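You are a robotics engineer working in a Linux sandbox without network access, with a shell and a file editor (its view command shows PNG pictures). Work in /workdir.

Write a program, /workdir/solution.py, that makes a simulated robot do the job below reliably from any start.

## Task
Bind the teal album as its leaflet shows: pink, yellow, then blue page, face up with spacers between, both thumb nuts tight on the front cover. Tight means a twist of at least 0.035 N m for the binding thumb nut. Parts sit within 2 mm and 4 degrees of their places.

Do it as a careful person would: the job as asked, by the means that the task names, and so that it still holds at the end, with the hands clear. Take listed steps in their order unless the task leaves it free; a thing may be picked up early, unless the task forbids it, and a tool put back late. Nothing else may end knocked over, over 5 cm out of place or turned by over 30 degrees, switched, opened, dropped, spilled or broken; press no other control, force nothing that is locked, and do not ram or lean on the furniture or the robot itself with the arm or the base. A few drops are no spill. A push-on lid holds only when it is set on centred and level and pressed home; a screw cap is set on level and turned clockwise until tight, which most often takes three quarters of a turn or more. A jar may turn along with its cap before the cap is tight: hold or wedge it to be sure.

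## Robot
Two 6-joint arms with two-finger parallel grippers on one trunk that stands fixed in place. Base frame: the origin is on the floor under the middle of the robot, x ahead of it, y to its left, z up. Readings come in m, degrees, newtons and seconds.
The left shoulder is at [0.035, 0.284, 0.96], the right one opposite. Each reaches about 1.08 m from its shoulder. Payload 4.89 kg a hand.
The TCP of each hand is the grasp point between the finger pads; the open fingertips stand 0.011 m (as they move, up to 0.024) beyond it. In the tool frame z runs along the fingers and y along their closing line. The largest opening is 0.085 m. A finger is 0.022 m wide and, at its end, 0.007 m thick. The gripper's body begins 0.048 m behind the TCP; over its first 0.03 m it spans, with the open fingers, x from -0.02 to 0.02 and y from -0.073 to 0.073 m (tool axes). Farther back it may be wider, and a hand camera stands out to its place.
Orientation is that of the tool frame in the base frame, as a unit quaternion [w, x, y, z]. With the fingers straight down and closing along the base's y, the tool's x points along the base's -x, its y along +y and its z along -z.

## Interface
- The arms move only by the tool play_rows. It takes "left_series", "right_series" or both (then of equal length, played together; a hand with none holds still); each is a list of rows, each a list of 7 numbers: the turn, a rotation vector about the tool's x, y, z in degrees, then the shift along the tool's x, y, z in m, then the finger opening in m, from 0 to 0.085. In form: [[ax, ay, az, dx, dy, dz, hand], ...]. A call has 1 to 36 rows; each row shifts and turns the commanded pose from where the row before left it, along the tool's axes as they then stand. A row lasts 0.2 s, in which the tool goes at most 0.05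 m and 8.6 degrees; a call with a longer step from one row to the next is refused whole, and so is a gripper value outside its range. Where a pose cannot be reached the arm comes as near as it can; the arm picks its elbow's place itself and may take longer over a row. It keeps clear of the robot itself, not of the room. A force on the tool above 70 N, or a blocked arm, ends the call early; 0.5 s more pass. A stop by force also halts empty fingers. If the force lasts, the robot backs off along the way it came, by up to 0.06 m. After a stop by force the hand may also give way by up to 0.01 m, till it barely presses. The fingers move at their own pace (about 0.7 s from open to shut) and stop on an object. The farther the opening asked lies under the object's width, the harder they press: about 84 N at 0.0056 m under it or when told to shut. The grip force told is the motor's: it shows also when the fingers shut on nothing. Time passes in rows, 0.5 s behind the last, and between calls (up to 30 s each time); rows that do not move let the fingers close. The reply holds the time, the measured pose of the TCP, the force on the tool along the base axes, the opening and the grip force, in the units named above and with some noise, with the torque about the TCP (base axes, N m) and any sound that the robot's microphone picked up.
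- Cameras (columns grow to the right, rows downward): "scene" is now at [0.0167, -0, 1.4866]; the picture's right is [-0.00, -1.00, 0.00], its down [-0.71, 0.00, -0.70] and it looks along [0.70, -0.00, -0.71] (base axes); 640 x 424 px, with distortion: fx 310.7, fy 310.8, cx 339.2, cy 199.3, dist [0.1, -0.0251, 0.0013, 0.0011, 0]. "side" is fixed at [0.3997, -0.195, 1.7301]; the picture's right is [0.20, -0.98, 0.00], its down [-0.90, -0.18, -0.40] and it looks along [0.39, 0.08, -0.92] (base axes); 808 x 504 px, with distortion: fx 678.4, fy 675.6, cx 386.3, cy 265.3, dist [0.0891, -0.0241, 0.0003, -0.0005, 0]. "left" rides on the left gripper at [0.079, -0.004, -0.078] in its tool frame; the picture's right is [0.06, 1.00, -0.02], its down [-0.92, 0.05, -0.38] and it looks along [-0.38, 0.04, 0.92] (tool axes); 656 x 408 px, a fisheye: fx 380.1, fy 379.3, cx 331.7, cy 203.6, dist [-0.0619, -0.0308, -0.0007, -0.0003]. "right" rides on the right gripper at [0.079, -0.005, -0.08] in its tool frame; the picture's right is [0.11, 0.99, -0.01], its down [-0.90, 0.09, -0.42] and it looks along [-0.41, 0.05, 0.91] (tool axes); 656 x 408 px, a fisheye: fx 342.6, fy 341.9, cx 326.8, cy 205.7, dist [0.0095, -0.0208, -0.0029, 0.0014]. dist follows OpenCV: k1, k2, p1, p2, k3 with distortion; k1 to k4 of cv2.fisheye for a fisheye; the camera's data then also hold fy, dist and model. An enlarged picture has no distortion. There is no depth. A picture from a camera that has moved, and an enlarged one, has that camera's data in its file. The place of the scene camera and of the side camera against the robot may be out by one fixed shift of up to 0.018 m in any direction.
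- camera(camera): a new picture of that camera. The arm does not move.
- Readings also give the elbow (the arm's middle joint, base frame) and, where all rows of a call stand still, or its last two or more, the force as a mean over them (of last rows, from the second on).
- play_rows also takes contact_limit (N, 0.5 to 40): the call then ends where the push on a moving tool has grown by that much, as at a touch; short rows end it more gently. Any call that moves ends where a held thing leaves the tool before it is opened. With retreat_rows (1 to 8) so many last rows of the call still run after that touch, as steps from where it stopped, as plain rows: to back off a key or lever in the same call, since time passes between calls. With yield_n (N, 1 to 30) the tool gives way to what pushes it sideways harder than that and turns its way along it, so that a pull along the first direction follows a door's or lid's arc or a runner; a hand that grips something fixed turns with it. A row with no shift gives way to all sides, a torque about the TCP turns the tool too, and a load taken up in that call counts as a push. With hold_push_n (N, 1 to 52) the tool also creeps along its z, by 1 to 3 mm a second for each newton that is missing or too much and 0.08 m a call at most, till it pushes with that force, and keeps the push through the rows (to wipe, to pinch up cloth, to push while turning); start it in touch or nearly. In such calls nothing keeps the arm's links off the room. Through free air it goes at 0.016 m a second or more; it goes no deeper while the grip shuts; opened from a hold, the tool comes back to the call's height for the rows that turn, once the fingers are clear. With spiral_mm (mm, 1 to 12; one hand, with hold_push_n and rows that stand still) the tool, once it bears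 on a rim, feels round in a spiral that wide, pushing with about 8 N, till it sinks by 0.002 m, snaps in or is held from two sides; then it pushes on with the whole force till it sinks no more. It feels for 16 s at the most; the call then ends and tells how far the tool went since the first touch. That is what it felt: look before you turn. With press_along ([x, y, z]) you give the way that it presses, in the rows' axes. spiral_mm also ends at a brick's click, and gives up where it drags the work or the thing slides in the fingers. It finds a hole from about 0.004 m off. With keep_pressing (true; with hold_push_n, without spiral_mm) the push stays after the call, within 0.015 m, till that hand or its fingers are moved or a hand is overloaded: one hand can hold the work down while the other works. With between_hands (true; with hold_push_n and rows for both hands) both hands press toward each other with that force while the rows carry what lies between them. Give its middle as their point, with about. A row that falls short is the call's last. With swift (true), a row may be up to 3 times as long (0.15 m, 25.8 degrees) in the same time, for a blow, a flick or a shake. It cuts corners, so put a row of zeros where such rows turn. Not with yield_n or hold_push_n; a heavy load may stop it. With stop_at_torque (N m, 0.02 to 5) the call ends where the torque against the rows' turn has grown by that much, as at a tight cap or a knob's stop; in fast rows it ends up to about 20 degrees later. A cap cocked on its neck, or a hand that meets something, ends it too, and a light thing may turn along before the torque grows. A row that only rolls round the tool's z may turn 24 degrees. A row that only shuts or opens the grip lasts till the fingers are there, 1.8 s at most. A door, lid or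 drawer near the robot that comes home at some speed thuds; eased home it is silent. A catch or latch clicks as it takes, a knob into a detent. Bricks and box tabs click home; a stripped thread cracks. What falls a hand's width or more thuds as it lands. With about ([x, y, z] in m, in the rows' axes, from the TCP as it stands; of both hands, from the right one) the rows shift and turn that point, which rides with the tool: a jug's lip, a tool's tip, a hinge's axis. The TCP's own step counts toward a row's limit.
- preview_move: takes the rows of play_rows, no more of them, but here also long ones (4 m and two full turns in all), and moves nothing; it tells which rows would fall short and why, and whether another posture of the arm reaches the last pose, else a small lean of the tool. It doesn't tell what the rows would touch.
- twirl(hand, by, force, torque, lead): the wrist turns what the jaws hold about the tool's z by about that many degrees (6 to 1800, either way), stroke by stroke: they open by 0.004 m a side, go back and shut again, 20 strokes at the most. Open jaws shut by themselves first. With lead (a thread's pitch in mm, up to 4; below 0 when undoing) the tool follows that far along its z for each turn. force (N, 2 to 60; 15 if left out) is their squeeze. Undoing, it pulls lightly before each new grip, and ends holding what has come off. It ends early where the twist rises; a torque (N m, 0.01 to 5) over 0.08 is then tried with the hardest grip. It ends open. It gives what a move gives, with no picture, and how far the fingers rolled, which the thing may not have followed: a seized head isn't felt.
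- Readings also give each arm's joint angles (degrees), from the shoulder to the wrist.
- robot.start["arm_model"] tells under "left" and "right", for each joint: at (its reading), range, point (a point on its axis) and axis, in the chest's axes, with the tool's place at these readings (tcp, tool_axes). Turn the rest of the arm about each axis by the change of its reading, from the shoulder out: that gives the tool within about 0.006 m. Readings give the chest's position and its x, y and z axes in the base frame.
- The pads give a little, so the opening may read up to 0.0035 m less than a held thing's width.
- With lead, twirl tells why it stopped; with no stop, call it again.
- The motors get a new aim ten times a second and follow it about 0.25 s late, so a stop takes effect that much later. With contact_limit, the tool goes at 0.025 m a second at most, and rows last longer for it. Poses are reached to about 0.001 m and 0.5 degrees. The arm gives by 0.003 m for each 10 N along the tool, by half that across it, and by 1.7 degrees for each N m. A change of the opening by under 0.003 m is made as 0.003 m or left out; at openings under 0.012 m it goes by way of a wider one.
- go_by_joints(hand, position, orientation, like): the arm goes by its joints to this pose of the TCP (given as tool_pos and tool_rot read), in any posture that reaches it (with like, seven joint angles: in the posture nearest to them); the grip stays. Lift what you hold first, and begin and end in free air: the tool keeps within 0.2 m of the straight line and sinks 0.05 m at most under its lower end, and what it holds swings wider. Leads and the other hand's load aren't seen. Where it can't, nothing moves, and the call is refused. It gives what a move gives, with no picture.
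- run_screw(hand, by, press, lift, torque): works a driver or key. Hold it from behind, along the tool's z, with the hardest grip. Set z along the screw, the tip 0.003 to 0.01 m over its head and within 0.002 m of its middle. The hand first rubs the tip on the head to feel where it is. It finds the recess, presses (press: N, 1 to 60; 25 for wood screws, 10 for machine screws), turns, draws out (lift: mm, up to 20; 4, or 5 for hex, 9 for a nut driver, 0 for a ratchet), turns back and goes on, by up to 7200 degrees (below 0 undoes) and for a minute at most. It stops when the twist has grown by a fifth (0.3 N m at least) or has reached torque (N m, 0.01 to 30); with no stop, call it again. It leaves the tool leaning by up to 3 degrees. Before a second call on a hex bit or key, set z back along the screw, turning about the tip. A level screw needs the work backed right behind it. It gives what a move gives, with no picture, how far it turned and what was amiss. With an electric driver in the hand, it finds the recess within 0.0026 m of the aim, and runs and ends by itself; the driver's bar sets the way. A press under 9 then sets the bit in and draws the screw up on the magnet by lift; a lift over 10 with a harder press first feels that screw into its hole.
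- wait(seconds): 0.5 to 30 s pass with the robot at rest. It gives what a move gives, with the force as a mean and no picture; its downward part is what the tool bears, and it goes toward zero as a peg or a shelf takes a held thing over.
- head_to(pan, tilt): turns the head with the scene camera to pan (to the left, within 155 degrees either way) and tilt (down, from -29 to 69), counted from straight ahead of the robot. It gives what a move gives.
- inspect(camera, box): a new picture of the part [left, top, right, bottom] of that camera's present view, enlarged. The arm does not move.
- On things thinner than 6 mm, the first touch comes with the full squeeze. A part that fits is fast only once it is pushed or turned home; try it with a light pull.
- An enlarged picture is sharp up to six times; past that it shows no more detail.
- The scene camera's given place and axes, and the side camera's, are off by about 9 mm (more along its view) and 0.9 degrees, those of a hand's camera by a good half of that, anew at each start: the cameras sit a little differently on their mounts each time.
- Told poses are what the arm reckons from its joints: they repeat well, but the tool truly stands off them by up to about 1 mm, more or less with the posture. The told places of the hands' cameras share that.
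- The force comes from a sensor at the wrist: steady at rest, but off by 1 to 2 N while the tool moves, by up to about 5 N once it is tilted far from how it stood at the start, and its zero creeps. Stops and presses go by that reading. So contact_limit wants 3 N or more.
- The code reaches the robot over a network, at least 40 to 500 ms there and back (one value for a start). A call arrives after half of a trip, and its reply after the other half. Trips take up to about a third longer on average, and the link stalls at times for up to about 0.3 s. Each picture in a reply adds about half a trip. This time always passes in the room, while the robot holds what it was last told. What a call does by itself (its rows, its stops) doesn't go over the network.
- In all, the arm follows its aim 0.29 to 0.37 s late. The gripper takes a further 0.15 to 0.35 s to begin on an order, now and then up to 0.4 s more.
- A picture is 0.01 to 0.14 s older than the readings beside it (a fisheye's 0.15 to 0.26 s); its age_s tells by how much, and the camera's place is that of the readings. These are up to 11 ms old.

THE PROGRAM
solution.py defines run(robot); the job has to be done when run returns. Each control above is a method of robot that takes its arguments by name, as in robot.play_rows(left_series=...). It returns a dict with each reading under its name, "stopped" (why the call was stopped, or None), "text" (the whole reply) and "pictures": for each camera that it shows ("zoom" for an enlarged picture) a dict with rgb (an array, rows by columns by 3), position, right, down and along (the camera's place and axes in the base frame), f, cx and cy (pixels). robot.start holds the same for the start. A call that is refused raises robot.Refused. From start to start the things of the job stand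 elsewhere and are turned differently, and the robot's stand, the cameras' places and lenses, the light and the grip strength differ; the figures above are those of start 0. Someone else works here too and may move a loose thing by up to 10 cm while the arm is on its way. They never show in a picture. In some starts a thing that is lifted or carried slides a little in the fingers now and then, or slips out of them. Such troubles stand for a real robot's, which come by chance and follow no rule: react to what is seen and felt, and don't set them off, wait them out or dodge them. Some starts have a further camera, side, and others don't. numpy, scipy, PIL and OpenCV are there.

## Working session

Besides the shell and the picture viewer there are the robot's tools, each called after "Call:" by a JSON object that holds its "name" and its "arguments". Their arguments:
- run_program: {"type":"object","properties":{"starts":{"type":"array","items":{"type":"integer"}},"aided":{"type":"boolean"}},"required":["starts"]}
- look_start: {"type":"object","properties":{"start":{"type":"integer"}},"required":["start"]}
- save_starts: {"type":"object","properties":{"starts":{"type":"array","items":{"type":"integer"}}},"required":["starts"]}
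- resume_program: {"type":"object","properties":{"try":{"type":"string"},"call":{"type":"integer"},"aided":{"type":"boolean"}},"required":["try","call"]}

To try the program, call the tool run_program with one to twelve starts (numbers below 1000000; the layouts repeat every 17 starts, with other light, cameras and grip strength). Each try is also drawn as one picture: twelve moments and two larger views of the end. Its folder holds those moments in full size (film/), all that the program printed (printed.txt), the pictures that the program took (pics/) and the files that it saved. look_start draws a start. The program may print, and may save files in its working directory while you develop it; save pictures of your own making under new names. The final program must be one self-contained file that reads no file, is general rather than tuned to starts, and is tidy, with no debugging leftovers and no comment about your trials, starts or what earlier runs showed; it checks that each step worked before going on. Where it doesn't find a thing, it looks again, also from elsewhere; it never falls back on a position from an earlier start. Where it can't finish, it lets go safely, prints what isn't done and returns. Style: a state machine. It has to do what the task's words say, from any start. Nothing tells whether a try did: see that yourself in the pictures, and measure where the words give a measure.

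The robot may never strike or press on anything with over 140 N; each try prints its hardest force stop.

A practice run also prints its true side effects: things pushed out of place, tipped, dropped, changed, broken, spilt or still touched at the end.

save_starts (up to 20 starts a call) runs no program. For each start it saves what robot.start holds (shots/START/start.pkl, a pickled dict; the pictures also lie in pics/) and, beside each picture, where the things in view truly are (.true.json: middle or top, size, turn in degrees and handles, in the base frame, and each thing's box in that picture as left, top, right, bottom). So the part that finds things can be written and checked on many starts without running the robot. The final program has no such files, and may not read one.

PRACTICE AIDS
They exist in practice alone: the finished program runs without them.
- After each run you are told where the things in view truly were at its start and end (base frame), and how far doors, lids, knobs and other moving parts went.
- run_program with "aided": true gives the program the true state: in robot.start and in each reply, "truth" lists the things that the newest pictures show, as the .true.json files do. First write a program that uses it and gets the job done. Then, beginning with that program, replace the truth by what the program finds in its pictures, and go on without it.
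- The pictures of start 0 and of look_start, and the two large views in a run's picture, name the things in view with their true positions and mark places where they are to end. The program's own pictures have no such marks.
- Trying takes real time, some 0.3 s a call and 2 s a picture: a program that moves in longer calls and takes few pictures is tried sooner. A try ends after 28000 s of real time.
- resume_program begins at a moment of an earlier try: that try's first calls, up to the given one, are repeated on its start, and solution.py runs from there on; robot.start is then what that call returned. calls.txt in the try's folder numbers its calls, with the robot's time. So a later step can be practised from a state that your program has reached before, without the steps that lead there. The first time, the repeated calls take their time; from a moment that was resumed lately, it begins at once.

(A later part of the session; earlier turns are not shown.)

View /workdir/dev/m.png

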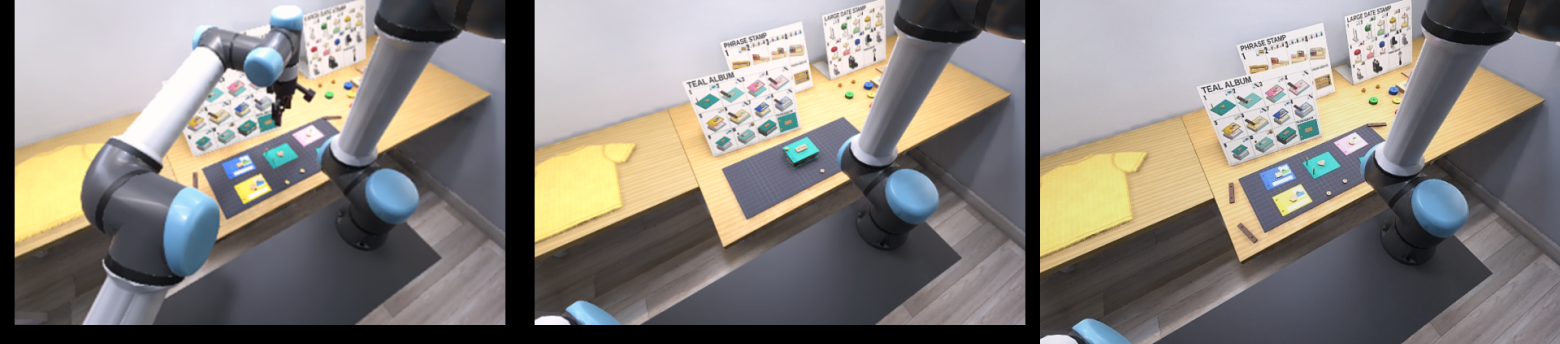

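```bash
cd /workdir; ls; ls src dev; wc -l src/*; cat src/50_arm.py
```

```text
dev
pics
runs
shots
solution.py
src
start0
dev:
an1.py
build.sh
cal.py
cal_all.pkl
cal_dump.py
cal_old.pkl
collect1.py
common.py
det.py
drift.py
drift2.py
e1.py
e2.py
e3.py
e4.py
e5.py
e6.py
e7.py
e8.py
ed.py
ends.py
final_a.py
gr.py
held.pkl
held.py
inject.py
lib0.py
lst.py
m.png
m2.png
mont.py
new.pkl
nud.py
nut.py
old.pkl
pics.py
plan.py
slide.py
src_before_edge
t.py
t1.py
t10.py
t11.py
t12.py
t13.py
t14.py
t15.py
t16.py
t17.py
t2.py
t3.py
t4.py
t5.py
t6.py
t7.py
t8.py
t9.py
tail.py
x1.py
x2.py
x3.py
x4.py
x_kit.py

src:
00_head.py
10_geometry.py
20_view.py
25_fit.py
28_kit.py
30_detect.py
35_calib.py
50_arm.py
60_bench.py
80_job.py
    48 src/00_head.py
    88 src/10_geometry.py
    98 src/20_view.py
   118 src/25_fit.py
    86 src/28_kit.py
   402 src/30_detect.py
   137 src/35_calib.py
   236 src/50_arm.py
   336 src/60_bench.py
   683 src/80_job.py
  2232 total


# ---------------------------------------------------------------- arms

def fingertip_reach(width):
    """How far the fingertips stand beyond the TCP at this opening."""
    return float(np.interp(width, [0, 0.017, 0.03, 0.045, 0.06, 0.085],
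                           [0.0238, 0.0238, 0.0231, 0.0213, 0.0186, 0.0107]))


def fingertips(opening, reach):
    """Points all over the ends of both fingers, in the tool frame."""
    return np.array([(x, side * (opening / 2 + y), reach) for x in np.linspace(-0.011, 0.011, 7)
                     for y in (0, 0.0035, 0.007) for side in (1, -1)])


def finger_hulls(width):
    """Convex point sets in the tool frame that enclose the fingers and their links."""
    tip, inner = fingertip_reach(width), width / 2
    pad = box_corners((-0.012, inner - 0.001, tip - 0.04), (0.012, inner + 0.009, tip + 0.001))
    back = np.vstack([box_corners((-0.009, inner, tip - 0.04), (0.009, inner + 0.015, tip - 0.017)),
                      box_corners((-0.015, inner, tip - 0.06), (0.015, inner + 0.024, tip - 0.036))])
    links = np.vstack([box_corners((-0.021, inner + 0.001, tip - 0.06), (0.021, inner + 0.034, tip - 0.037)),
                       box_corners((-0.021, 0.003, -0.085), (0.021, 0.07, -0.07))])
    return [hull * (1, side, 1) for hull in (pad, back, links) for side in (1, -1)]


class Arm:
    """One arm with its gripper and hand camera."""

    def __init__(self, robot, side):
        self.robot, self.side = robot, side
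        self._read(robot.start)
        self.aim = self.pose
        self.opening = min(self.width, MAX_OPENING)
        self.lens = View(robot.start["pictures"].get(side) or robot.camera(camera=side)["pictures"][side])
        self._mounts = [self.pose.inverse() @ self.lens.told]
        self.camera_told = self._mounts[0]
        self.forget_calibration()
        self._measure_links(robot.start["arm_model"][side], robot.start["chest position"])

    def forget_calibration(self):
        self.camera_error, self.colour_cast, self.calibrated = Pose(), np.ones(3), False

    def _measure_links(self, model, chest):
        pan, shoulder, _, elbow, wrist, bend, _ = np.array(model["point"]) + chest
        across, along = unit(model["axis"][1]), np.array(model["tool_axes"][2])
        tcp = np.array(model["tcp"]) + chest
        self.base = pan
        self.hand_length = (tcp - bend) @ along
        centre = tcp - self.hand_length * along
        self.side_offset = (centre - pan) @ across
        self.wrist_length = norm(centre - bend)
        self.upper_arm = norm(np.cross(elbow - shoulder, across))
        self.forearm = norm(np.cross(wrist - elbow, across))
        self.roll_limit = model["range"][6][1] - 3

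    def _read(self, reply):
        w, x, y, z = reply[self.side + "_tool_rot"]
        self.pose = Pose(Rotation.from_quat([x, y, z, w]).as_matrix(), reply[self.side + "_tool_pos"])
        self.width = reply[self.side + "_gripper_width"]
        self.force = np.array(reply.get(self.side + "_mean force") or reply[self.side + "_ft_force"])
        self.torque = np.array(reply[self.side + "_wrist_torque"])
        self.squeeze = reply[self.side + "_grip_force"]
        self.reply = reply

    @property
    def camera(self):
        """The hand camera in the tool frame."""
        return self.camera_told @ self.camera_error

    # -- reach

    def _wrist(self, p, along):
        """The wrist's centre, the axis of its bend and the forearm's end for a tool at p."""
        centre = p - self.hand_length * along
        out = centre - self.base
        lean = np.degrees(np.arcsin(np.clip(self.side_offset / norm(out[:2]), -1, 1)))
        across = level(bearing(out) - lean + 90)
        bend = unit(np.cross(along, across))
        return centre, bend, centre - self.wrist_length * bend - self.side_offset * across

    def roll(self, pose):
        """The last joint's angle at this pose, counted about the tool's z."""
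        _, bend, _ = self._wrist(pose.p, pose.R[:, 2])
        return -bearing(pose.R.T @ -bend)

    def with_roll(self, p, along, roll):
        _, bend, _ = self._wrist(p, along)
        return Pose(np.column_stack([-bend, np.cross(along, -bend), along]) @ turn(UP, roll), p)

    def reaches(self, pose):
        _, _, end = self._wrist(pose.p, pose.R[:, 2])
        out = end - self.base
        return (norm(out[:2]) > 0.17 and 0.22 < norm(out) < self.upper_arm + self.forearm - 0.006
                and abs(self.roll(pose)) < self.roll_limit)

    def drawn_in(self, pose):
        """The pose, moved toward the shoulder if it lies beyond the arm's length."""
        _, _, end = self._wrist(pose.p, pose.R[:, 2])
        excess = norm(end - self.base) - (self.upper_arm + self.forearm - 0.006)
        return pose.shifted(-level(bearing(end - self.base)) * max(0, 1.15 * excess))

    def body(self, pose):
        """Spheres (centres, radii) round the hand, its camera and the wrist."""
        centre, bend, end = self._wrist(pose.p, pose.R[:, 2])
        hand = pose([self.camera_told.p + (0.004, 0, -0.012), (0, 0.04, -0.05), (0, -0.04, -0.05), (0, 0, -0.12)])
        wrist = [centre, centre - self.wrist_length * bend, end]
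        return np.vstack([hand, wrist]), np.array([0.032, 0.025, 0.025, 0.045, 0.065, 0.065, 0.07])

    # -- motion

    def play(self, poses, rest=0, **options):
        """Run through these poses, a row each. Returns why the arm stopped early, or None."""
        poses = list(poses) + [None] * rest
        for first in range(0, len(poses), MAX_ROWS):
            rows, last = [], self.aim
            for pose in poses[first:first + MAX_ROWS]:
                # The controller rounds each row, so what is cut off is carried into the next one.
                step = last.inverse() @ (pose or last)
                spin, shift = Rotation.from_matrix(step.R).as_rotvec(degrees=True).round(2), step.p.round(4)
                rows.append([*spin.tolist(), *shift.tolist(), float(self.opening)])
                last = last @ Pose.from_vector([*np.radians(spin), *shift])
            self._read(self.robot.play_rows(**{self.side + "_series": rows}, **options))
            stopped = self.reply["stopped"]
            if stopped or norm(self.pose.p - last.p) > 0.005 + GIVE * norm(self.force):
                self._resume_from(self.aim, last)
                return stopped or "fell short"
            self.aim = last
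        return None

    def reconcile(self):
        """In free air, draw the reckoned aim toward the measured pose."""
        miss = Rotation.from_matrix(self.pose.R @ self.aim.R.T).as_rotvec()
        self.aim = Pose(Rotation.from_rotvec(0.25 * miss).as_matrix() @ self.aim.R, (self.aim.p + self.pose.p) / 2)

    def _resume_from(self, start, end):
        """After an early stop the commanded pose lies on the way, as far along as the tool got."""
        way = end.p - start.p
        on_way = start.p + way * ((self.pose.p - start.p) @ way) / max(way @ way, 1e-12)
        straight = start.angle_to(end) < 0.3 and norm(on_way - self.pose.p) < 0.002
        self.aim = Pose(end.R, on_way) if straight else self.pose

    def path(self, start, end, step=0.04):
        """Poses on a straight line, rolling the way round that the last joint allows."""
        a, b = start.R[:, 2], end.R[:, 2]
        roll_a, roll_b = self.roll(start), self.roll(end)
        count = int(max(norm(end.p - start.p) / step, start.angle_to(end) / 8)) + 1
        while True:
            poses = [self.with_roll(start.p + t * (end.p - start.p), unit(a + t * (b - a)),
                                    roll_a + t * (roll_b - roll_a)) for t in np.linspace(0, 1, count + 1)]
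            if all(p.angle_to(q) < 8.4 for p, q in zip(poses, poses[1:])):
                return poses[1:]
            count += 1

    def move(self, *targets, step=0.04, rest=0, **options):
        poses, last = [], self.aim
        for target in targets:
            if norm(target.p - last.p) > 1e-5 or last.angle_to(target) > 1e-3:
                poses += self.path(last, target, step)
                last = target
        return self.play(poses, rest, **options)

    def feel(self, direction, length, row, limit=4):
        """Go straight, in rows of about this length, until a touch."""
        steps = np.linspace(0, length, int(abs(length) / row) + 2)[1:]
        return self.play([self.aim.shifted(direction * s) for s in steps], contact_limit=limit)

    def rub(self, pivot, radius, depth):
        """Sink by `depth` while stroking to and fro through the middle, each time in a new direction."""
        start, poses = self.aim, []
        for k in range(1, 33):
            sway = np.sin(np.pi * k / 2)
            R = turn(UP, 0.6 * sway * (k // 4 % 3 - 1))
            poses.append(Pose(R @ start.R, pivot + R @ (start.p - pivot)).shifted(
                radius * sway * level(68 * (k // 4)) - UP * depth * k / 32))
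        return self.play(poses, rest=3)

    def spin(self, roll, row, pivot=None, **options):
        """Turn the hand to this roll about the tool's z, or about a line beside it through `pivot`."""
        axis = self.aim if pivot is None else Pose(self.aim.R, pivot)
        by = roll - self.roll(self.aim)
        angles = np.linspace(0, by, int(abs(by) / row) + 2)[1:]
        return self.play([axis @ Pose(turn(UP, a)) @ axis.inverse() @ self.aim for a in angles], **options)

    def twist_after(self, degrees):
        """Roll on by this much and read the twist about the vertical."""
        self.play([self.aim @ Pose(turn(UP, degrees))])
        return self.torque[2]

    def pressing(self, force):
        """The shift of the aim that makes a propped hand press straight down; the arm splays as it gives."""
        return (0.0005 + force * GIVE) * (0.17 * level(bearing(self.base - self.aim.p)) - UP)

    def settle(self, target, way_in):
        """Come to a pose through free air in two straight stages, each correcting the one before."""
        for share in (1, 0.5, 0):
            stopped = self.move(target.shifted(-share * way_in), step=0.015, rest=1 if share else 3)
            if stopped:
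                return stopped
            self.reconcile()
        return None

    def set_opening(self, opening):
        self.opening = float(np.clip(opening, 0, MAX_OPENING))
        self.play([], rest=4)

    # -- looking

    def snap(self, box):
        picture = self.robot.inspect(camera=self.side, box=[int(v) for v in box])["pictures"]["zoom"]
        if not self.calibrated:
            self._mounts.append(self.pose.inverse() @ View(picture).told)
            self.camera_told = Pose(Rotation.from_matrix([m.R for m in self._mounts]).mean().as_matrix(),
                                    np.median([m.p for m in self._mounts], 0))
        return View(picture, self)

    def look(self, points, margin=0.0):
        """An enlarged picture that takes in these points, with a margin in metres round them."""
        local = (self.pose @ self.camera).inverse()(np.reshape(points, (-1, 3)))
        depth = np.maximum(local[:, 2:], 0.02)
        flat = np.clip(np.vstack([(local[:, :2] + s * margin) / depth for s in (-1, 1)]), -1.1, 1.1)
        low, high = flat.min(0), flat.max(0)
        middle, half = (low + high) / 2, (high - low).max() / 2
        # The enlargement is always square, so a flat box through its middle asks for all of it.
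        ends = self.lens.pixels(np.array([[middle[0] - half, middle[1], 1], [middle[0] + half, middle[1], 1]]))
        left, right = np.clip(ends[:, 0], [0, 24], self.lens.size[0] - np.array([24, 0]))
        row = np.clip(ends[:, 1].mean(), 12, self.lens.size[1] - 12)
        return self.snap([left, row - 12, max(right + 1, left + 24), row + 12])

    def viewpoint(self, target, distance, heading, slant=15, side_slant=0, raised=5, aside=0):
        """The tool pose at which the camera sees the target from this bearing, slant and distance,
        `raised` degrees above the middle of its picture and `aside` degrees to the right."""
        sight = self.camera.R @ turn((1, 0, 0), raised) @ turn((0, 1, 0), aside) @ UP
        R = pointing_down(heading) @ turn((1, 0, 0), side_slant) @ turn((0, 1, 0), -slant) @ swing(sight, UP)
        return Pose(R, target - R @ (self.camera.p + distance * sight))
```

```bash
cd /workdir; cat src/80_job.py | head -520
```

```text
# ---------------------------------------------------------------- the job

class State(Enum):
    ORIENT = auto()
    CALIBRATE = auto()
    SURVEY = auto()
    CHOOSE = auto()
    SEARCH = auto()
    EXAMINE = auto()
    GRASP = auto()
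    NUDGE = auto()
    STAND_UP = auto()
    ALIGN = auto()
    SET_DOWN = auto()
    THREAD = auto()
    MOUNT = auto()
    TUG = auto()
    REGRIP = auto()
    SCREW = auto()
    TIGHTEN = auto()
    VERIFY = auto()
    RELOCATE = auto()
    RECOVER = auto()
    FINISH = auto()
    GIVE_UP = auto()
    END = auto()


class Setback(Exception):
    """A step did not go as it should."""


# What the fits raise on a picture that shows too little.
FIT_ERRORS = (ValueError, StopIteration, QhullError, cv2.error)


class Job:
    """The state machine. Each state is a method that returns the next state."""

    # Distance, turn from the arm's own side, slant, side slant and place in the picture (up, right).
    CALIBRATION_VIEWS = ((0.32, 0, 18, 0, 5, 0), (0.3, -15, 15, 15, 10, 28), (0.2, -65, 20, 0, 8, 0),
                         (0.21, -20, 38, 0, 4, 0), (0.2, 0, 20, 18, 8, -10), (0.2, 10, 20, -18, 8, 10),
                         (0.3, 15, 15, -15, 10, -28), (0.2, 65, 18, 0, 8, 0), (0.3, 100, 12, 0, 16, 0))
    # A held part's distance from the camera is its least sure measure, so further tries vary it.
    DISTANCE_TRIALS = (0, -0.0025, 0.0025)
    MAX_SETBACKS = 12
    MAX_STROKES = 26

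    def __init__(self, robot):
        self.robot = robot
        self.arms = [Arm(robot, side) for side in ("right", "left")]
        self.arm = None
        self.facing, self.head_tilt = robot.start["head pan, tilt"]
        self.park_height = max(arm.pose.p[2] for arm in self.arms) + 0.1
        self.overview = self.cover = self.bench = None
        self.part = self.close_view = self.hold = self.held_width = self.seat = None
        self.setbacks, self.failed_grasps, self.refuted, self.threadings = 0, [], [], 0
        self.surveyed = self.lost = False
        self.press_share, self.strokes, self.tight = 1, 0, False

    def run(self):
        state = State.ORIENT
        while state is not State.END:
            state = self.step(state)

    def step(self, state):
        if self.setbacks > self.MAX_SETBACKS:
            state = State.GIVE_UP
        try:
            return getattr(self, state.name.lower())()
        except (Setback, self.robot.Refused, *FIT_ERRORS) as trouble:
            print(f"{state.name}, {self.wanted}: {trouble}")
            self.setbacks += 1
            return State.END if state is State.GIVE_UP else State.RECOVER

    @property
    def remaining(self):
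        return STEPS[len(self.bench.fitted):] if self.bench else STEPS

    @property
    def wanted(self):
        return (self.remaining or STEPS[-1:])[0]

    @property
    def shape(self):
        return self.bench.kit[self.wanted]

    @property
    def candidates(self):
        return [part for part in self.bench.parts if part.kind == self.wanted]

    @property
    def ready_arms(self):
        return [arm for arm in self.arms if arm.calibrated]

    # -- moving and looking

    @staticmethod
    def expect_free(stopped):
        if stopped:
            raise Setback(f"the arm stopped ({stopped})")

    def park(self, arm):
        place = Pose(None, arm.base + 0.5 * level(self.facing + 45 * np.sign(arm.base[1])))
        self.arm = arm
        self.travel(arm.with_roll(place.at_height(self.park_height).p, -UP, 0), rest=0)
        self.arm = None

    def use(self, arm):
        """Only one arm is over the table at a time."""
        if self.arm not in (None, arm):
            self.park(self.arm)
        self.arm = arm

    def cleared(self, pose):
        """The pose, moved so that the hand and its load pass over the posts and before the leaflet."""
        arm, bench = self.arm, self.bench
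        if self.cover is None:
            return arm.drawn_in(pose.at_height(self.park_height))
        centres, radii = arm.body(pose)
        points = pose(fingertips(max(arm.width, arm.opening), fingertip_reach(min(arm.width, arm.opening))))
        if self.hold:
            points = np.vstack([points, (pose @ self.hold)(self.shape.corners)])
        centres, radii = np.vstack([centres, points]), np.append(radii, np.zeros(len(points)))
        shift = UP * max(0, self.cover.p[2] + PASSING_HEIGHT - (centres[:, 2] - radii).min())
        if bench:
            shift += bench.leaflet_normal * max(0, 0.003 - bench.leaflet_room(centres + shift, radii))
        return arm.drawn_in(pose.shifted(shift))

    def travel(self, target, rest=4):
        way = [self.cleared(pose) for pose in [self.arm.aim] + self.arm.path(self.arm.aim, target, 0.036)]
        self.expect_free(self.arm.move(*way, target, step=0.045, rest=rest))
        self.arm.reconcile()

    def look_at(self, target, distance, margin, arms=None, aside=0, slant=14, raised=None):
        """Take the nearest hand that can see a place there, and return its picture."""
        arms = sorted(arms or self.ready_arms, key=lambda a: norm(a.base - target) - 0.1 * (a is self.arm))
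        for lean, arm in itertools.product(range(slant, 55, 10), arms):
            pose = arm.viewpoint(target, distance, bearing(arm.base - target) + aside, lean, 0, raised or 35 * distance)
            if self.bench.admits(arm, pose):
                self.use(arm)
                if not self.hold:
                    arm.opening = MAX_OPENING
                self.travel(self.cleared(pose))
                return arm.look(target, margin)
        return None

    def back_off(self, distance, direction=UP):
        """Draw the hand straight out of where it is."""
        self.expect_free(self.arm.move(self.arm.drawn_in(self.arm.aim.shifted(direction * distance)), step=0.012))

    def let_go(self):
        self.arm.set_opening(max(self.arm.width, self.held_width) + RELEASE)
        self.hold = None

    def rise_over_posts(self):
        arm = self.arm
        lowest = arm.aim(fingertips(arm.width, fingertip_reach(arm.width)))[:, 2].min()
        self.back_off(max(0.0, self.cover.p[2] + PASSING_HEIGHT - lowest))

    # -- getting to know the work place

    def orient(self):
        """Find the mat and the cover in its middle with the scene camera."""
        for swerve in (0, -20, 20, -45, 45):
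            self.facing = float(np.clip(self.robot.start["head pan, tilt"][0] + swerve, -55, 55))
            for arm in self.arms:
                self.park(arm)
            self.robot.head_to(pan=self.facing, tilt=self.head_tilt)
            view = View(self.robot.camera(camera="scene")["pictures"]["scene"])
            outlines = find_mat(view)
            if outlines:
                self.overview = (view, *outlines)
                self.cover = at_cover_size(view, *enclosing_rectangle(view.on_level(outlines[1], 0)))
                return State.CALIBRATE
        print("The mat with the album's parts is not in sight.")
        return State.GIVE_UP

    def sight_cover(self, arm):
        sightings = []
        for distance, aside, *angles in self.CALIBRATION_VIEWS:
            pose = arm.viewpoint(self.cover.p, distance, bearing(arm.base - self.cover.p) + aside, *angles)
            pose = arm.drawn_in(pose) if not sightings or norm(arm.drawn_in(pose).p - pose.p) < 0.03 else None
            if pose:
                self.travel(self.cleared(pose))
                view = arm.look(self.cover(box_corners((-0.065, -0.05, 0), (0.065, 0.05, 0.02))),
                                0.015 if sightings else 0.12)
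                seen = cover_dots(view, self.cover)
                if not sightings and seen:
                    self.cover = at_cover_size(view, *seen[:2])
                    view = arm.look(self.cover.p, 0.1)
                    seen = cover_dots(view, self.cover)
                if seen:
                    sightings.append((view, *seen))
                elif not sightings:
                    break
        if len(sightings) < 6:
            raise Setback("the cover was not seen from enough sides")
        return sightings

    def calibrate(self):
        """Find how each hand camera sits, and with that the album's place and size."""
        arms = sorted(self.arms, key=lambda a: norm(a.base - self.cover.p))
        for arm in reversed(arms):
            if arm.calibrated or (arm is not arms[0] and norm((arm.base - self.cover.p)[:2]) > 0.92):
                continue
            self.use(arm)
            sightings = self.sight_cover(arm)
            error, height, disagreement = solve_camera_error(sightings)
            if disagreement > 0.001:
                raise Setback("the pictures of the cover disagree")
            arm.camera_error, arm.calibrated = error, True
            arm.colour_cast = np.median([colour_cast(*sighting[:3]) for sighting in sightings], 0)
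            self.cover = self.cover.at_height(height)
            views = [view.recalibrated(arm) for view, *_ in sightings]
            self.bench = measure_bench(views, self.cover, *self.overview) or self.bench
        if self.bench is None:
            arms[0].forget_calibration()
            raise Setback("no posts were seen on the cover")
        return State.SURVEY

    def note(self, found):
        """Add newly seen parts to those that are known, leaving out what is on the posts."""
        bench = self.bench
        loose = [part for part in found if bench.is_loose(part)]
        bench.parts = distinct(loose + bench.parts)

    def wanted_in(self, view, around, radius, rises=(0,)):
        """Loose parts of the wanted kind in a picture, however they lie."""
        bench = self.bench
        found = filter(bench.is_loose, find_fallen(view, bench.kit, self.wanted, around, radius, rises))
        return distinct([part for part in found if not (part.toppled and bench.behind_post(view, part))], view)

    def survey(self):
        """Look over the whole mat and its surroundings."""
        bench, views = self.bench, []
        bench.parts = []
        spots = [bench.mat((x * bench.mat_size[0], 0, 0)) for x in (-0.42, 0, 0.42)]
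        for spot in sorted(spots, key=lambda p: norm(p - (self.arm or self.arms[0]).base)):
            view = self.look_at(spot, 0.38, 0.25)
            if view:
                views.append(view.without_thin_lines())
                self.note(find_parts(view, bench.kit, self.remaining, spot, 0.25))
        bench.mat, bench.mat_size = fit_rectangle(views, bench.mat, bench.mat_size, (0.018, 0.008, 0.003), 0.6)
        self.surveyed = True
        return State.CHOOSE

    def search(self):
        """Look for a part of the wanted kind that is not yet known, beginning where one was last seen."""
        bench = self.bench
        known, self.lost = self.candidates, False
        last = self.part.middle if self.part else bench.album.p
        spots = [bench.mat((x * bench.mat_size[0], y, 0)) for x in (-0.56, -0.28, 0, 0.28, 0.56) for y in (-0.1, 0.08)]
        spots = [bench.on_mat(last)] + sorted(spots, key=lambda p: norm(p - last))
        for spot in spots[:4] if known else spots:
            view = self.look_at(spot, 0.3, 0.19, aside=(0, 35, -35)[self.setbacks % 3])
            if view:
                rises = (0, 0.015, 0.03, 0.043) if norm(spot - bench.album.p) < 0.25 else (0,)
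                found = self.wanted_in(view, spot, 0.19, rises)
                self.note(part for part in found if sum(map(part.is_same, self.refuted)) < 2)
            for part in self.candidates:
                if part.score > 0.7 and not any(map(part.is_same, known)):
                    self.part = part
                    return State.EXAMINE
        self.setbacks += 0 if known else 3
        raise Setback("it is nowhere to be seen")

    # -- picking a part up

    def choose(self):
        """Choose the handiest part of the wanted kind, or one that is in the way."""
        bench = self.bench
        if not self.remaining:
            return State.FINISH
        if not self.surveyed:
            return State.SURVEY
        if self.lost or not self.candidates:
            return State.SEARCH
        self.part = min(self.candidates, key=lambda part: (
            part.score < 0.7, not bench.is_in_the_way(part),
            plan_grasp(bench, self.ready_arms, part, self.failed_grasps)[0]))
        return State.EXAMINE

    def examine(self):
        """Take a close look at the chosen part."""
        bench, shape, part = self.bench, self.shape, self.part
        _, grasp = plan_grasp(bench, self.ready_arms, part, self.failed_grasps)
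        place, margin = part.middle, norm(shape.high - shape.low) / 2 + 0.025
        view = self.look_at(place, 0.21, margin, grasp and [grasp.arm], slant=4 if part.toppled else 14)
        bench.forget(part)
        seen = [refit([view], part, (4, 4, 0.004, 0.004))] if view and not part.toppled else []
        if view and not any(other.score > 0.9 for other in seen):
            rise = place[2] - part.shape.thickness - bench.mat.p[2]
            seen += self.wanted_in(view, bench.on_mat(place), margin, (rise, 0) if rise > 0.01 else (rise,))
        seen = [other for other in distinct(seen) if other.score > 0.68 and bench.is_loose(other)]
        if not seen:
            self.lost = True
            self.refuted.append(part)
            raise Setback("it is not where it was seen")
        self.part, self.close_view = bench.settled(min(seen, key=lambda other: norm(other.middle - place)), view), view
        bench.forget(self.part)
        self.note([self.part])
        return State.STAND_UP if self.part.toppled and shape.kind == NUT else State.GRASP

    def lower_to(self, target, normal=UP):
        """Feel down to a pose from just above it. Returns by how much the fingers stayed short of it."""
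        arm = self.arm
        self.expect_free(arm.settle(target.shifted(normal * 0.013), -0.008 * normal))
        arm.feel(-normal, (arm.pose.p - target.p) @ normal, 0.0012)
        return (arm.pose.p - target.p) @ normal

    def close_on(self, width):
        """Shut the fingers and check that they hold something this wide."""
        arm, opening = self.arm, self.arm.opening
        arm.set_opening(0)
        if not -0.004 < arm.width - width < 0.002:
            arm.set_opening(opening)
            raise Setback("the fingers did not close on it")
        self.held_width = arm.width

    def grasp(self):
        """Bring the open fingers over the part, look once more, go down and close."""
        bench, shape, part = self.bench, self.shape, self.part
        _, grasp = plan_grasp(bench, [self.arm], part, self.failed_grasps)
        if shape.kind == SPACER and (grasp is None or len(self.failed_grasps) > 2):
            return State.NUDGE
        if grasp is None:
            raise Setback("there is no way to grasp it")
        arm = self.arm
        arm.opening = grasp.opening
        self.travel((part.pose @ grasp.hold.inverse()).shifted(part.pose.R[:, 2] * APPROACH))
        view = arm.look(part.pose(shape.corners), 0.008)
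        seen = refit([self.close_view, view], part, (0.1 if shape.kind == NUT else 4, 3, 0.003, 0.003))
        seen = refit([view], seen, (0.1, 1, 0.001, 0.0003), (0.0015, 0.0006))
        if seen.score < 0.55:
            raise Setback("it is no longer between the fingers")
        self.part = bench.settled(seen, view)
        self.failed_grasps.append(grasp.name)
        normal = self.part.pose.R[:, 2]
        if grasp.depth - self.lower_to(self.part.pose @ grasp.hold.inverse(), normal) < LEAST_DEPTH:
            raise Setback("a finger landed on something")
        self.close_on(grasp.width)
        self.failed_grasps.pop()
        bench.forget(part)
        self.hold, self.threadings = arm.pose.inverse() @ self.part.pose, 0
        self.back_off(APPROACH)
        return State.ALIGN

    def nudge(self):
        """With shut fingers, shove a spacer to where the jaws can get round it, or tip it off its edge."""
        self.setbacks, self.failed_grasps = self.setbacks + 1, []
        plan = plan_nudge(self.bench, self.ready_arms, self.part)
        if plan is None:
            raise Setback("there is no way to get at it")
        arm, poses, moved = plan
        self.use(arm)
        arm.opening = 0
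        self.travel(poses[0].shifted(UP * APPROACH))
        self.lower_to(poses[0])
        for before, after in zip(poses, poses[1:]):
            # The fingers ride up with a spacer that climbs; pinning it down would drag the mat along.
            lifted = max(0, arm.pose.p[2] - arm.aim.p[2] - 0.0002)
            if arm.move(arm.aim.shifted(after.p - before.p + UP * lifted), step=0.003, rest=2, contact_limit=8):
                break
        self.bench.forget(self.part)
        self.part = moved
        self.back_off(APPROACH)
        return State.EXAMINE

    def stand_up(self):
        """Take a nut that lies on its side and tip it onto its face."""
        bench, shape = self.bench, self.shape
        self.setbacks += 1
        ground = bench.heights(self.part.pose([-UP * shape.thickness / 2]), self.part, 0)[0]
        nut = Part(shape, self.part.pose.at_height(ground + shape.high[0]))
        plan = plan_stand_up(bench, [self.arm] + self.ready_arms, nut)
        if plan is None:
            raise Setback("there is no way to get at it")
        arm, take, leave = plan
        self.use(arm)
        arm.opening = 2 * shape.high[0] + RELEASE
        self.travel(take.shifted(UP * APPROACH))
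        self.lower_to(take)
        self.close_on(2 * shape.high[0])
        self.expect_free(arm.move(take.shifted(UP * 0.02), leave.shifted(UP * 0.02), step=0.01))
        self.lower_to(leave.shifted(UP * 0.001))
        self.let_go()
        self.back_off(APPROACH)
        return State.EXAMINE

    def set_down(self):
        """Lay the part on a free place on the mat, to take it anew from there."""
        arm, bench, shape = self.arm, self.bench, self.shape
        places = (place for place in bench.free_places(shape) if bench.admits(arm, place @ self.hold.inverse()))
        place = min(itertools.islice(places, 0, 24, 3), default=None,
                    key=lambda place: plan_grasp(bench, self.ready_arms, Part(shape, place))[0])
        if place is None:
            raise Setback("there is no free place to set it down")
        pose = place @ self.hold.inverse()
        self.travel(pose.shifted(UP * 0.02), rest=1)
        if arm.feel(-UP, 0.021, 0.0012):
            self.back_off(0.001)
        self.let_go()
        self.back_off(APPROACH)
        self.part, self.seat = Part(shape, place), None
        self.setbacks += 1
        return State.EXAMINE

    # -- putting it on the posts

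    def align(self):
        """See the held part and the posts in one picture."""
        arm, bench, shape = self.arm, self.bench, self.shape
        for side in (-1, 1, -1):
            seat = plan_seat(bench, arm, shape, self.hold)
            if seat is None or self.threadings == len(self.DISTANCE_TRIALS):
                return State.SET_DOWN
            self.travel(self.cleared(sighting_pose(bench, shape, hover_pose(bench, shape, seat, self.hold), side)))
            tips = seat.at_height(bench.tip_height)(shape.holes)
            held = Part(shape, arm.pose @ self.hold)
            views = [arm.look(held.pose(shape.corners), 0.008)] if shape.knob else []
            views.append(arm.look(np.vstack([tips, held.pose(1.6 * shape.holes)]), 0.016))
            held = refit(views, held, (1, 0.1, 0.002, 0.0005) if shape.kind == NUT else (4, 4, 0.004, 0.003))
            if held.score < 0.55:
                return State.SET_DOWN if arm.width > 0.5 * self.held_width else State.RECOVER
            self.hold = views[-1].tool.inverse() @ held.pose
            if shape.kind == NUT and plan_seat(bench, arm, shape, self.hold) is None:
                return State.SET_DOWN
            if shape.kind == NUT:
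                found = find_tip(views[-1], bench.kit, tips[0], 0.008)
                album = bench.album.shifted(found[0][1] - tips[0]) if found else None
            else:
                album = find_posts(views[-1], bench.kit, bench.album, 0.009)
            if album:
                self.seat = album @ bench.album.inverse() @ seat
                bench.album = album
                return State.MOUNT if shape.kind == NUT else State.THREAD
        return State.RELOCATE

    def pushed_up(self):
        """Whether the held part is bent or tipped up out of its place in the fingers."""
        shape = self.shape
        view = self.arm.look((self.arm.pose @ self.hold)(1.7 * shape.holes), 0.012)
        held = view.tool @ self.hold
        seen = fit_edges([view], shape.outline, held, (3, 1, 0.001, 0.003))
        return ((seen(shape.holes) - held(shape.holes))[:, 2].max() > 0.0015
                or edge_support(view, shape.outline, seen)[0] < 0.5)

    def rub_on(self, ledge, radius):
        """Rub the held part on a ledge at this height, so that its holes slip over it."""
        above = self.seat.at_height(ledge + self.shape.thickness + 0.001)
        self.expect_free(self.arm.move(above @ self.hold.inverse(), step=0.0025, contact_limit=6)
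                         or self.arm.rub(above.p, radius, 0.004))

    def work_past(self, ledge, unloaded):
        for radius in (0.001, 0.0016, 0.0007):
            self.rub_on(ledge, radius)
            if self.arm.force[2] - unloaded < 2.5 and not self.pushed_up():
                return
        raise Setback("it is caught on the posts")

    def thread(self):
        """Work the part over both tips and past the shoulders below the threads, and seat it."""
        arm, bench, shape = self.arm, self.bench, self.shape
        trial = self.DISTANCE_TRIALS[self.threadings] * self.seat.R @ unit(self.hold.inverse()(arm.camera.p))
        self.seat, self.threadings = self.seat.shifted(trial * (1, 1, 0)), self.threadings + 1
        self.expect_free(arm.settle(hover_pose(bench, shape, self.seat, self.hold), -0.006 * UP))
        unloaded = arm.force[2]
        self.work_past(bench.tip_height + trial[2], unloaded)
        self.work_past(bench.tip_height + trial[2] - bench.kit.thread_length, unloaded)
        if arm.feel(-UP, (arm.aim @ self.hold).p[2] - self.seat.p[2] - 0.0005, 0.0022, limit=5):
            gap = (arm.pose @ self.hold).p[2] - self.seat.p[2]
            if gap > 0.005:
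                raise Setback(f"it stuck {1000 * gap:.0f} mm above its seat")
            self.back_off(0.0012)
        self.let_go()
        self.rise_over_posts()
        return State.VERIFY

    def mount(self):
        """Feel the height of the tip with the nut's underside, then work the nut over it."""
        arm, shape = self.arm, self.shape
        self.hold = Pose(swing(self.hold.R[:, 2], -UP) @ self.hold.R, self.hold.p)
        self.threadings += 1
        hover = hover_pose(self.bench, shape, self.seat, self.hold)
        self.expect_free(arm.move(hover @ Pose(None, (0, 0.005, 0)), step=0.012, rest=2))
        if not arm.feel(-UP, HOVER + 0.005, 0.0008, limit=3):
            raise Setback("the post was not felt")
        tip = (arm.pose @ self.hold).p[2] - shape.thickness
        self.back_off(HOVER)
        self.expect_free(arm.settle(hover, -0.006 * UP))
        self.press_share, self.strokes = 1, 0
        for radius in (0.001, 0.0016):
            self.rub_on(tip, radius)
            arm.feel(-UP, 0.006, 0.0008)
            if (arm.pose @ self.hold).p[2] - shape.thickness < tip - 0.0016:
                return State.SCREW
        raise Setback("it did not go over the tip")

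    def tug(self):
        """Lift the nut off its post a little. If the post comes along, the thread has caught after all."""
        arm, tip = self.arm, self.seat.at_height(self.bench.tip_height).p
        self.back_off(0.02)
        if find_tip(arm.look(tip, 0.016), self.bench.kit, tip, 0.008):
            return State.ALIGN
        arm.feel(-UP, 0.022, 0.0012)
        self.press_share, self.strokes = 1, 0
        return State.SCREW

    def regrip(self):
        """Come down round a nut that is on its post but not yet tight."""
        arm, bench = self.arm, self.bench
        place = self.seat.at_height(turning_height(self.shape, self.seat)).p
        poses = [arm.with_roll(place, -UP, roll) for roll in (-120, -60, 0, 60)]
        pose = next((pose for pose in poses if bench.admits(arm, pose)), None)
        if pose is None:
            raise Setback("it is out of reach")
        arm.opening = self.held_width + RELEASE
```

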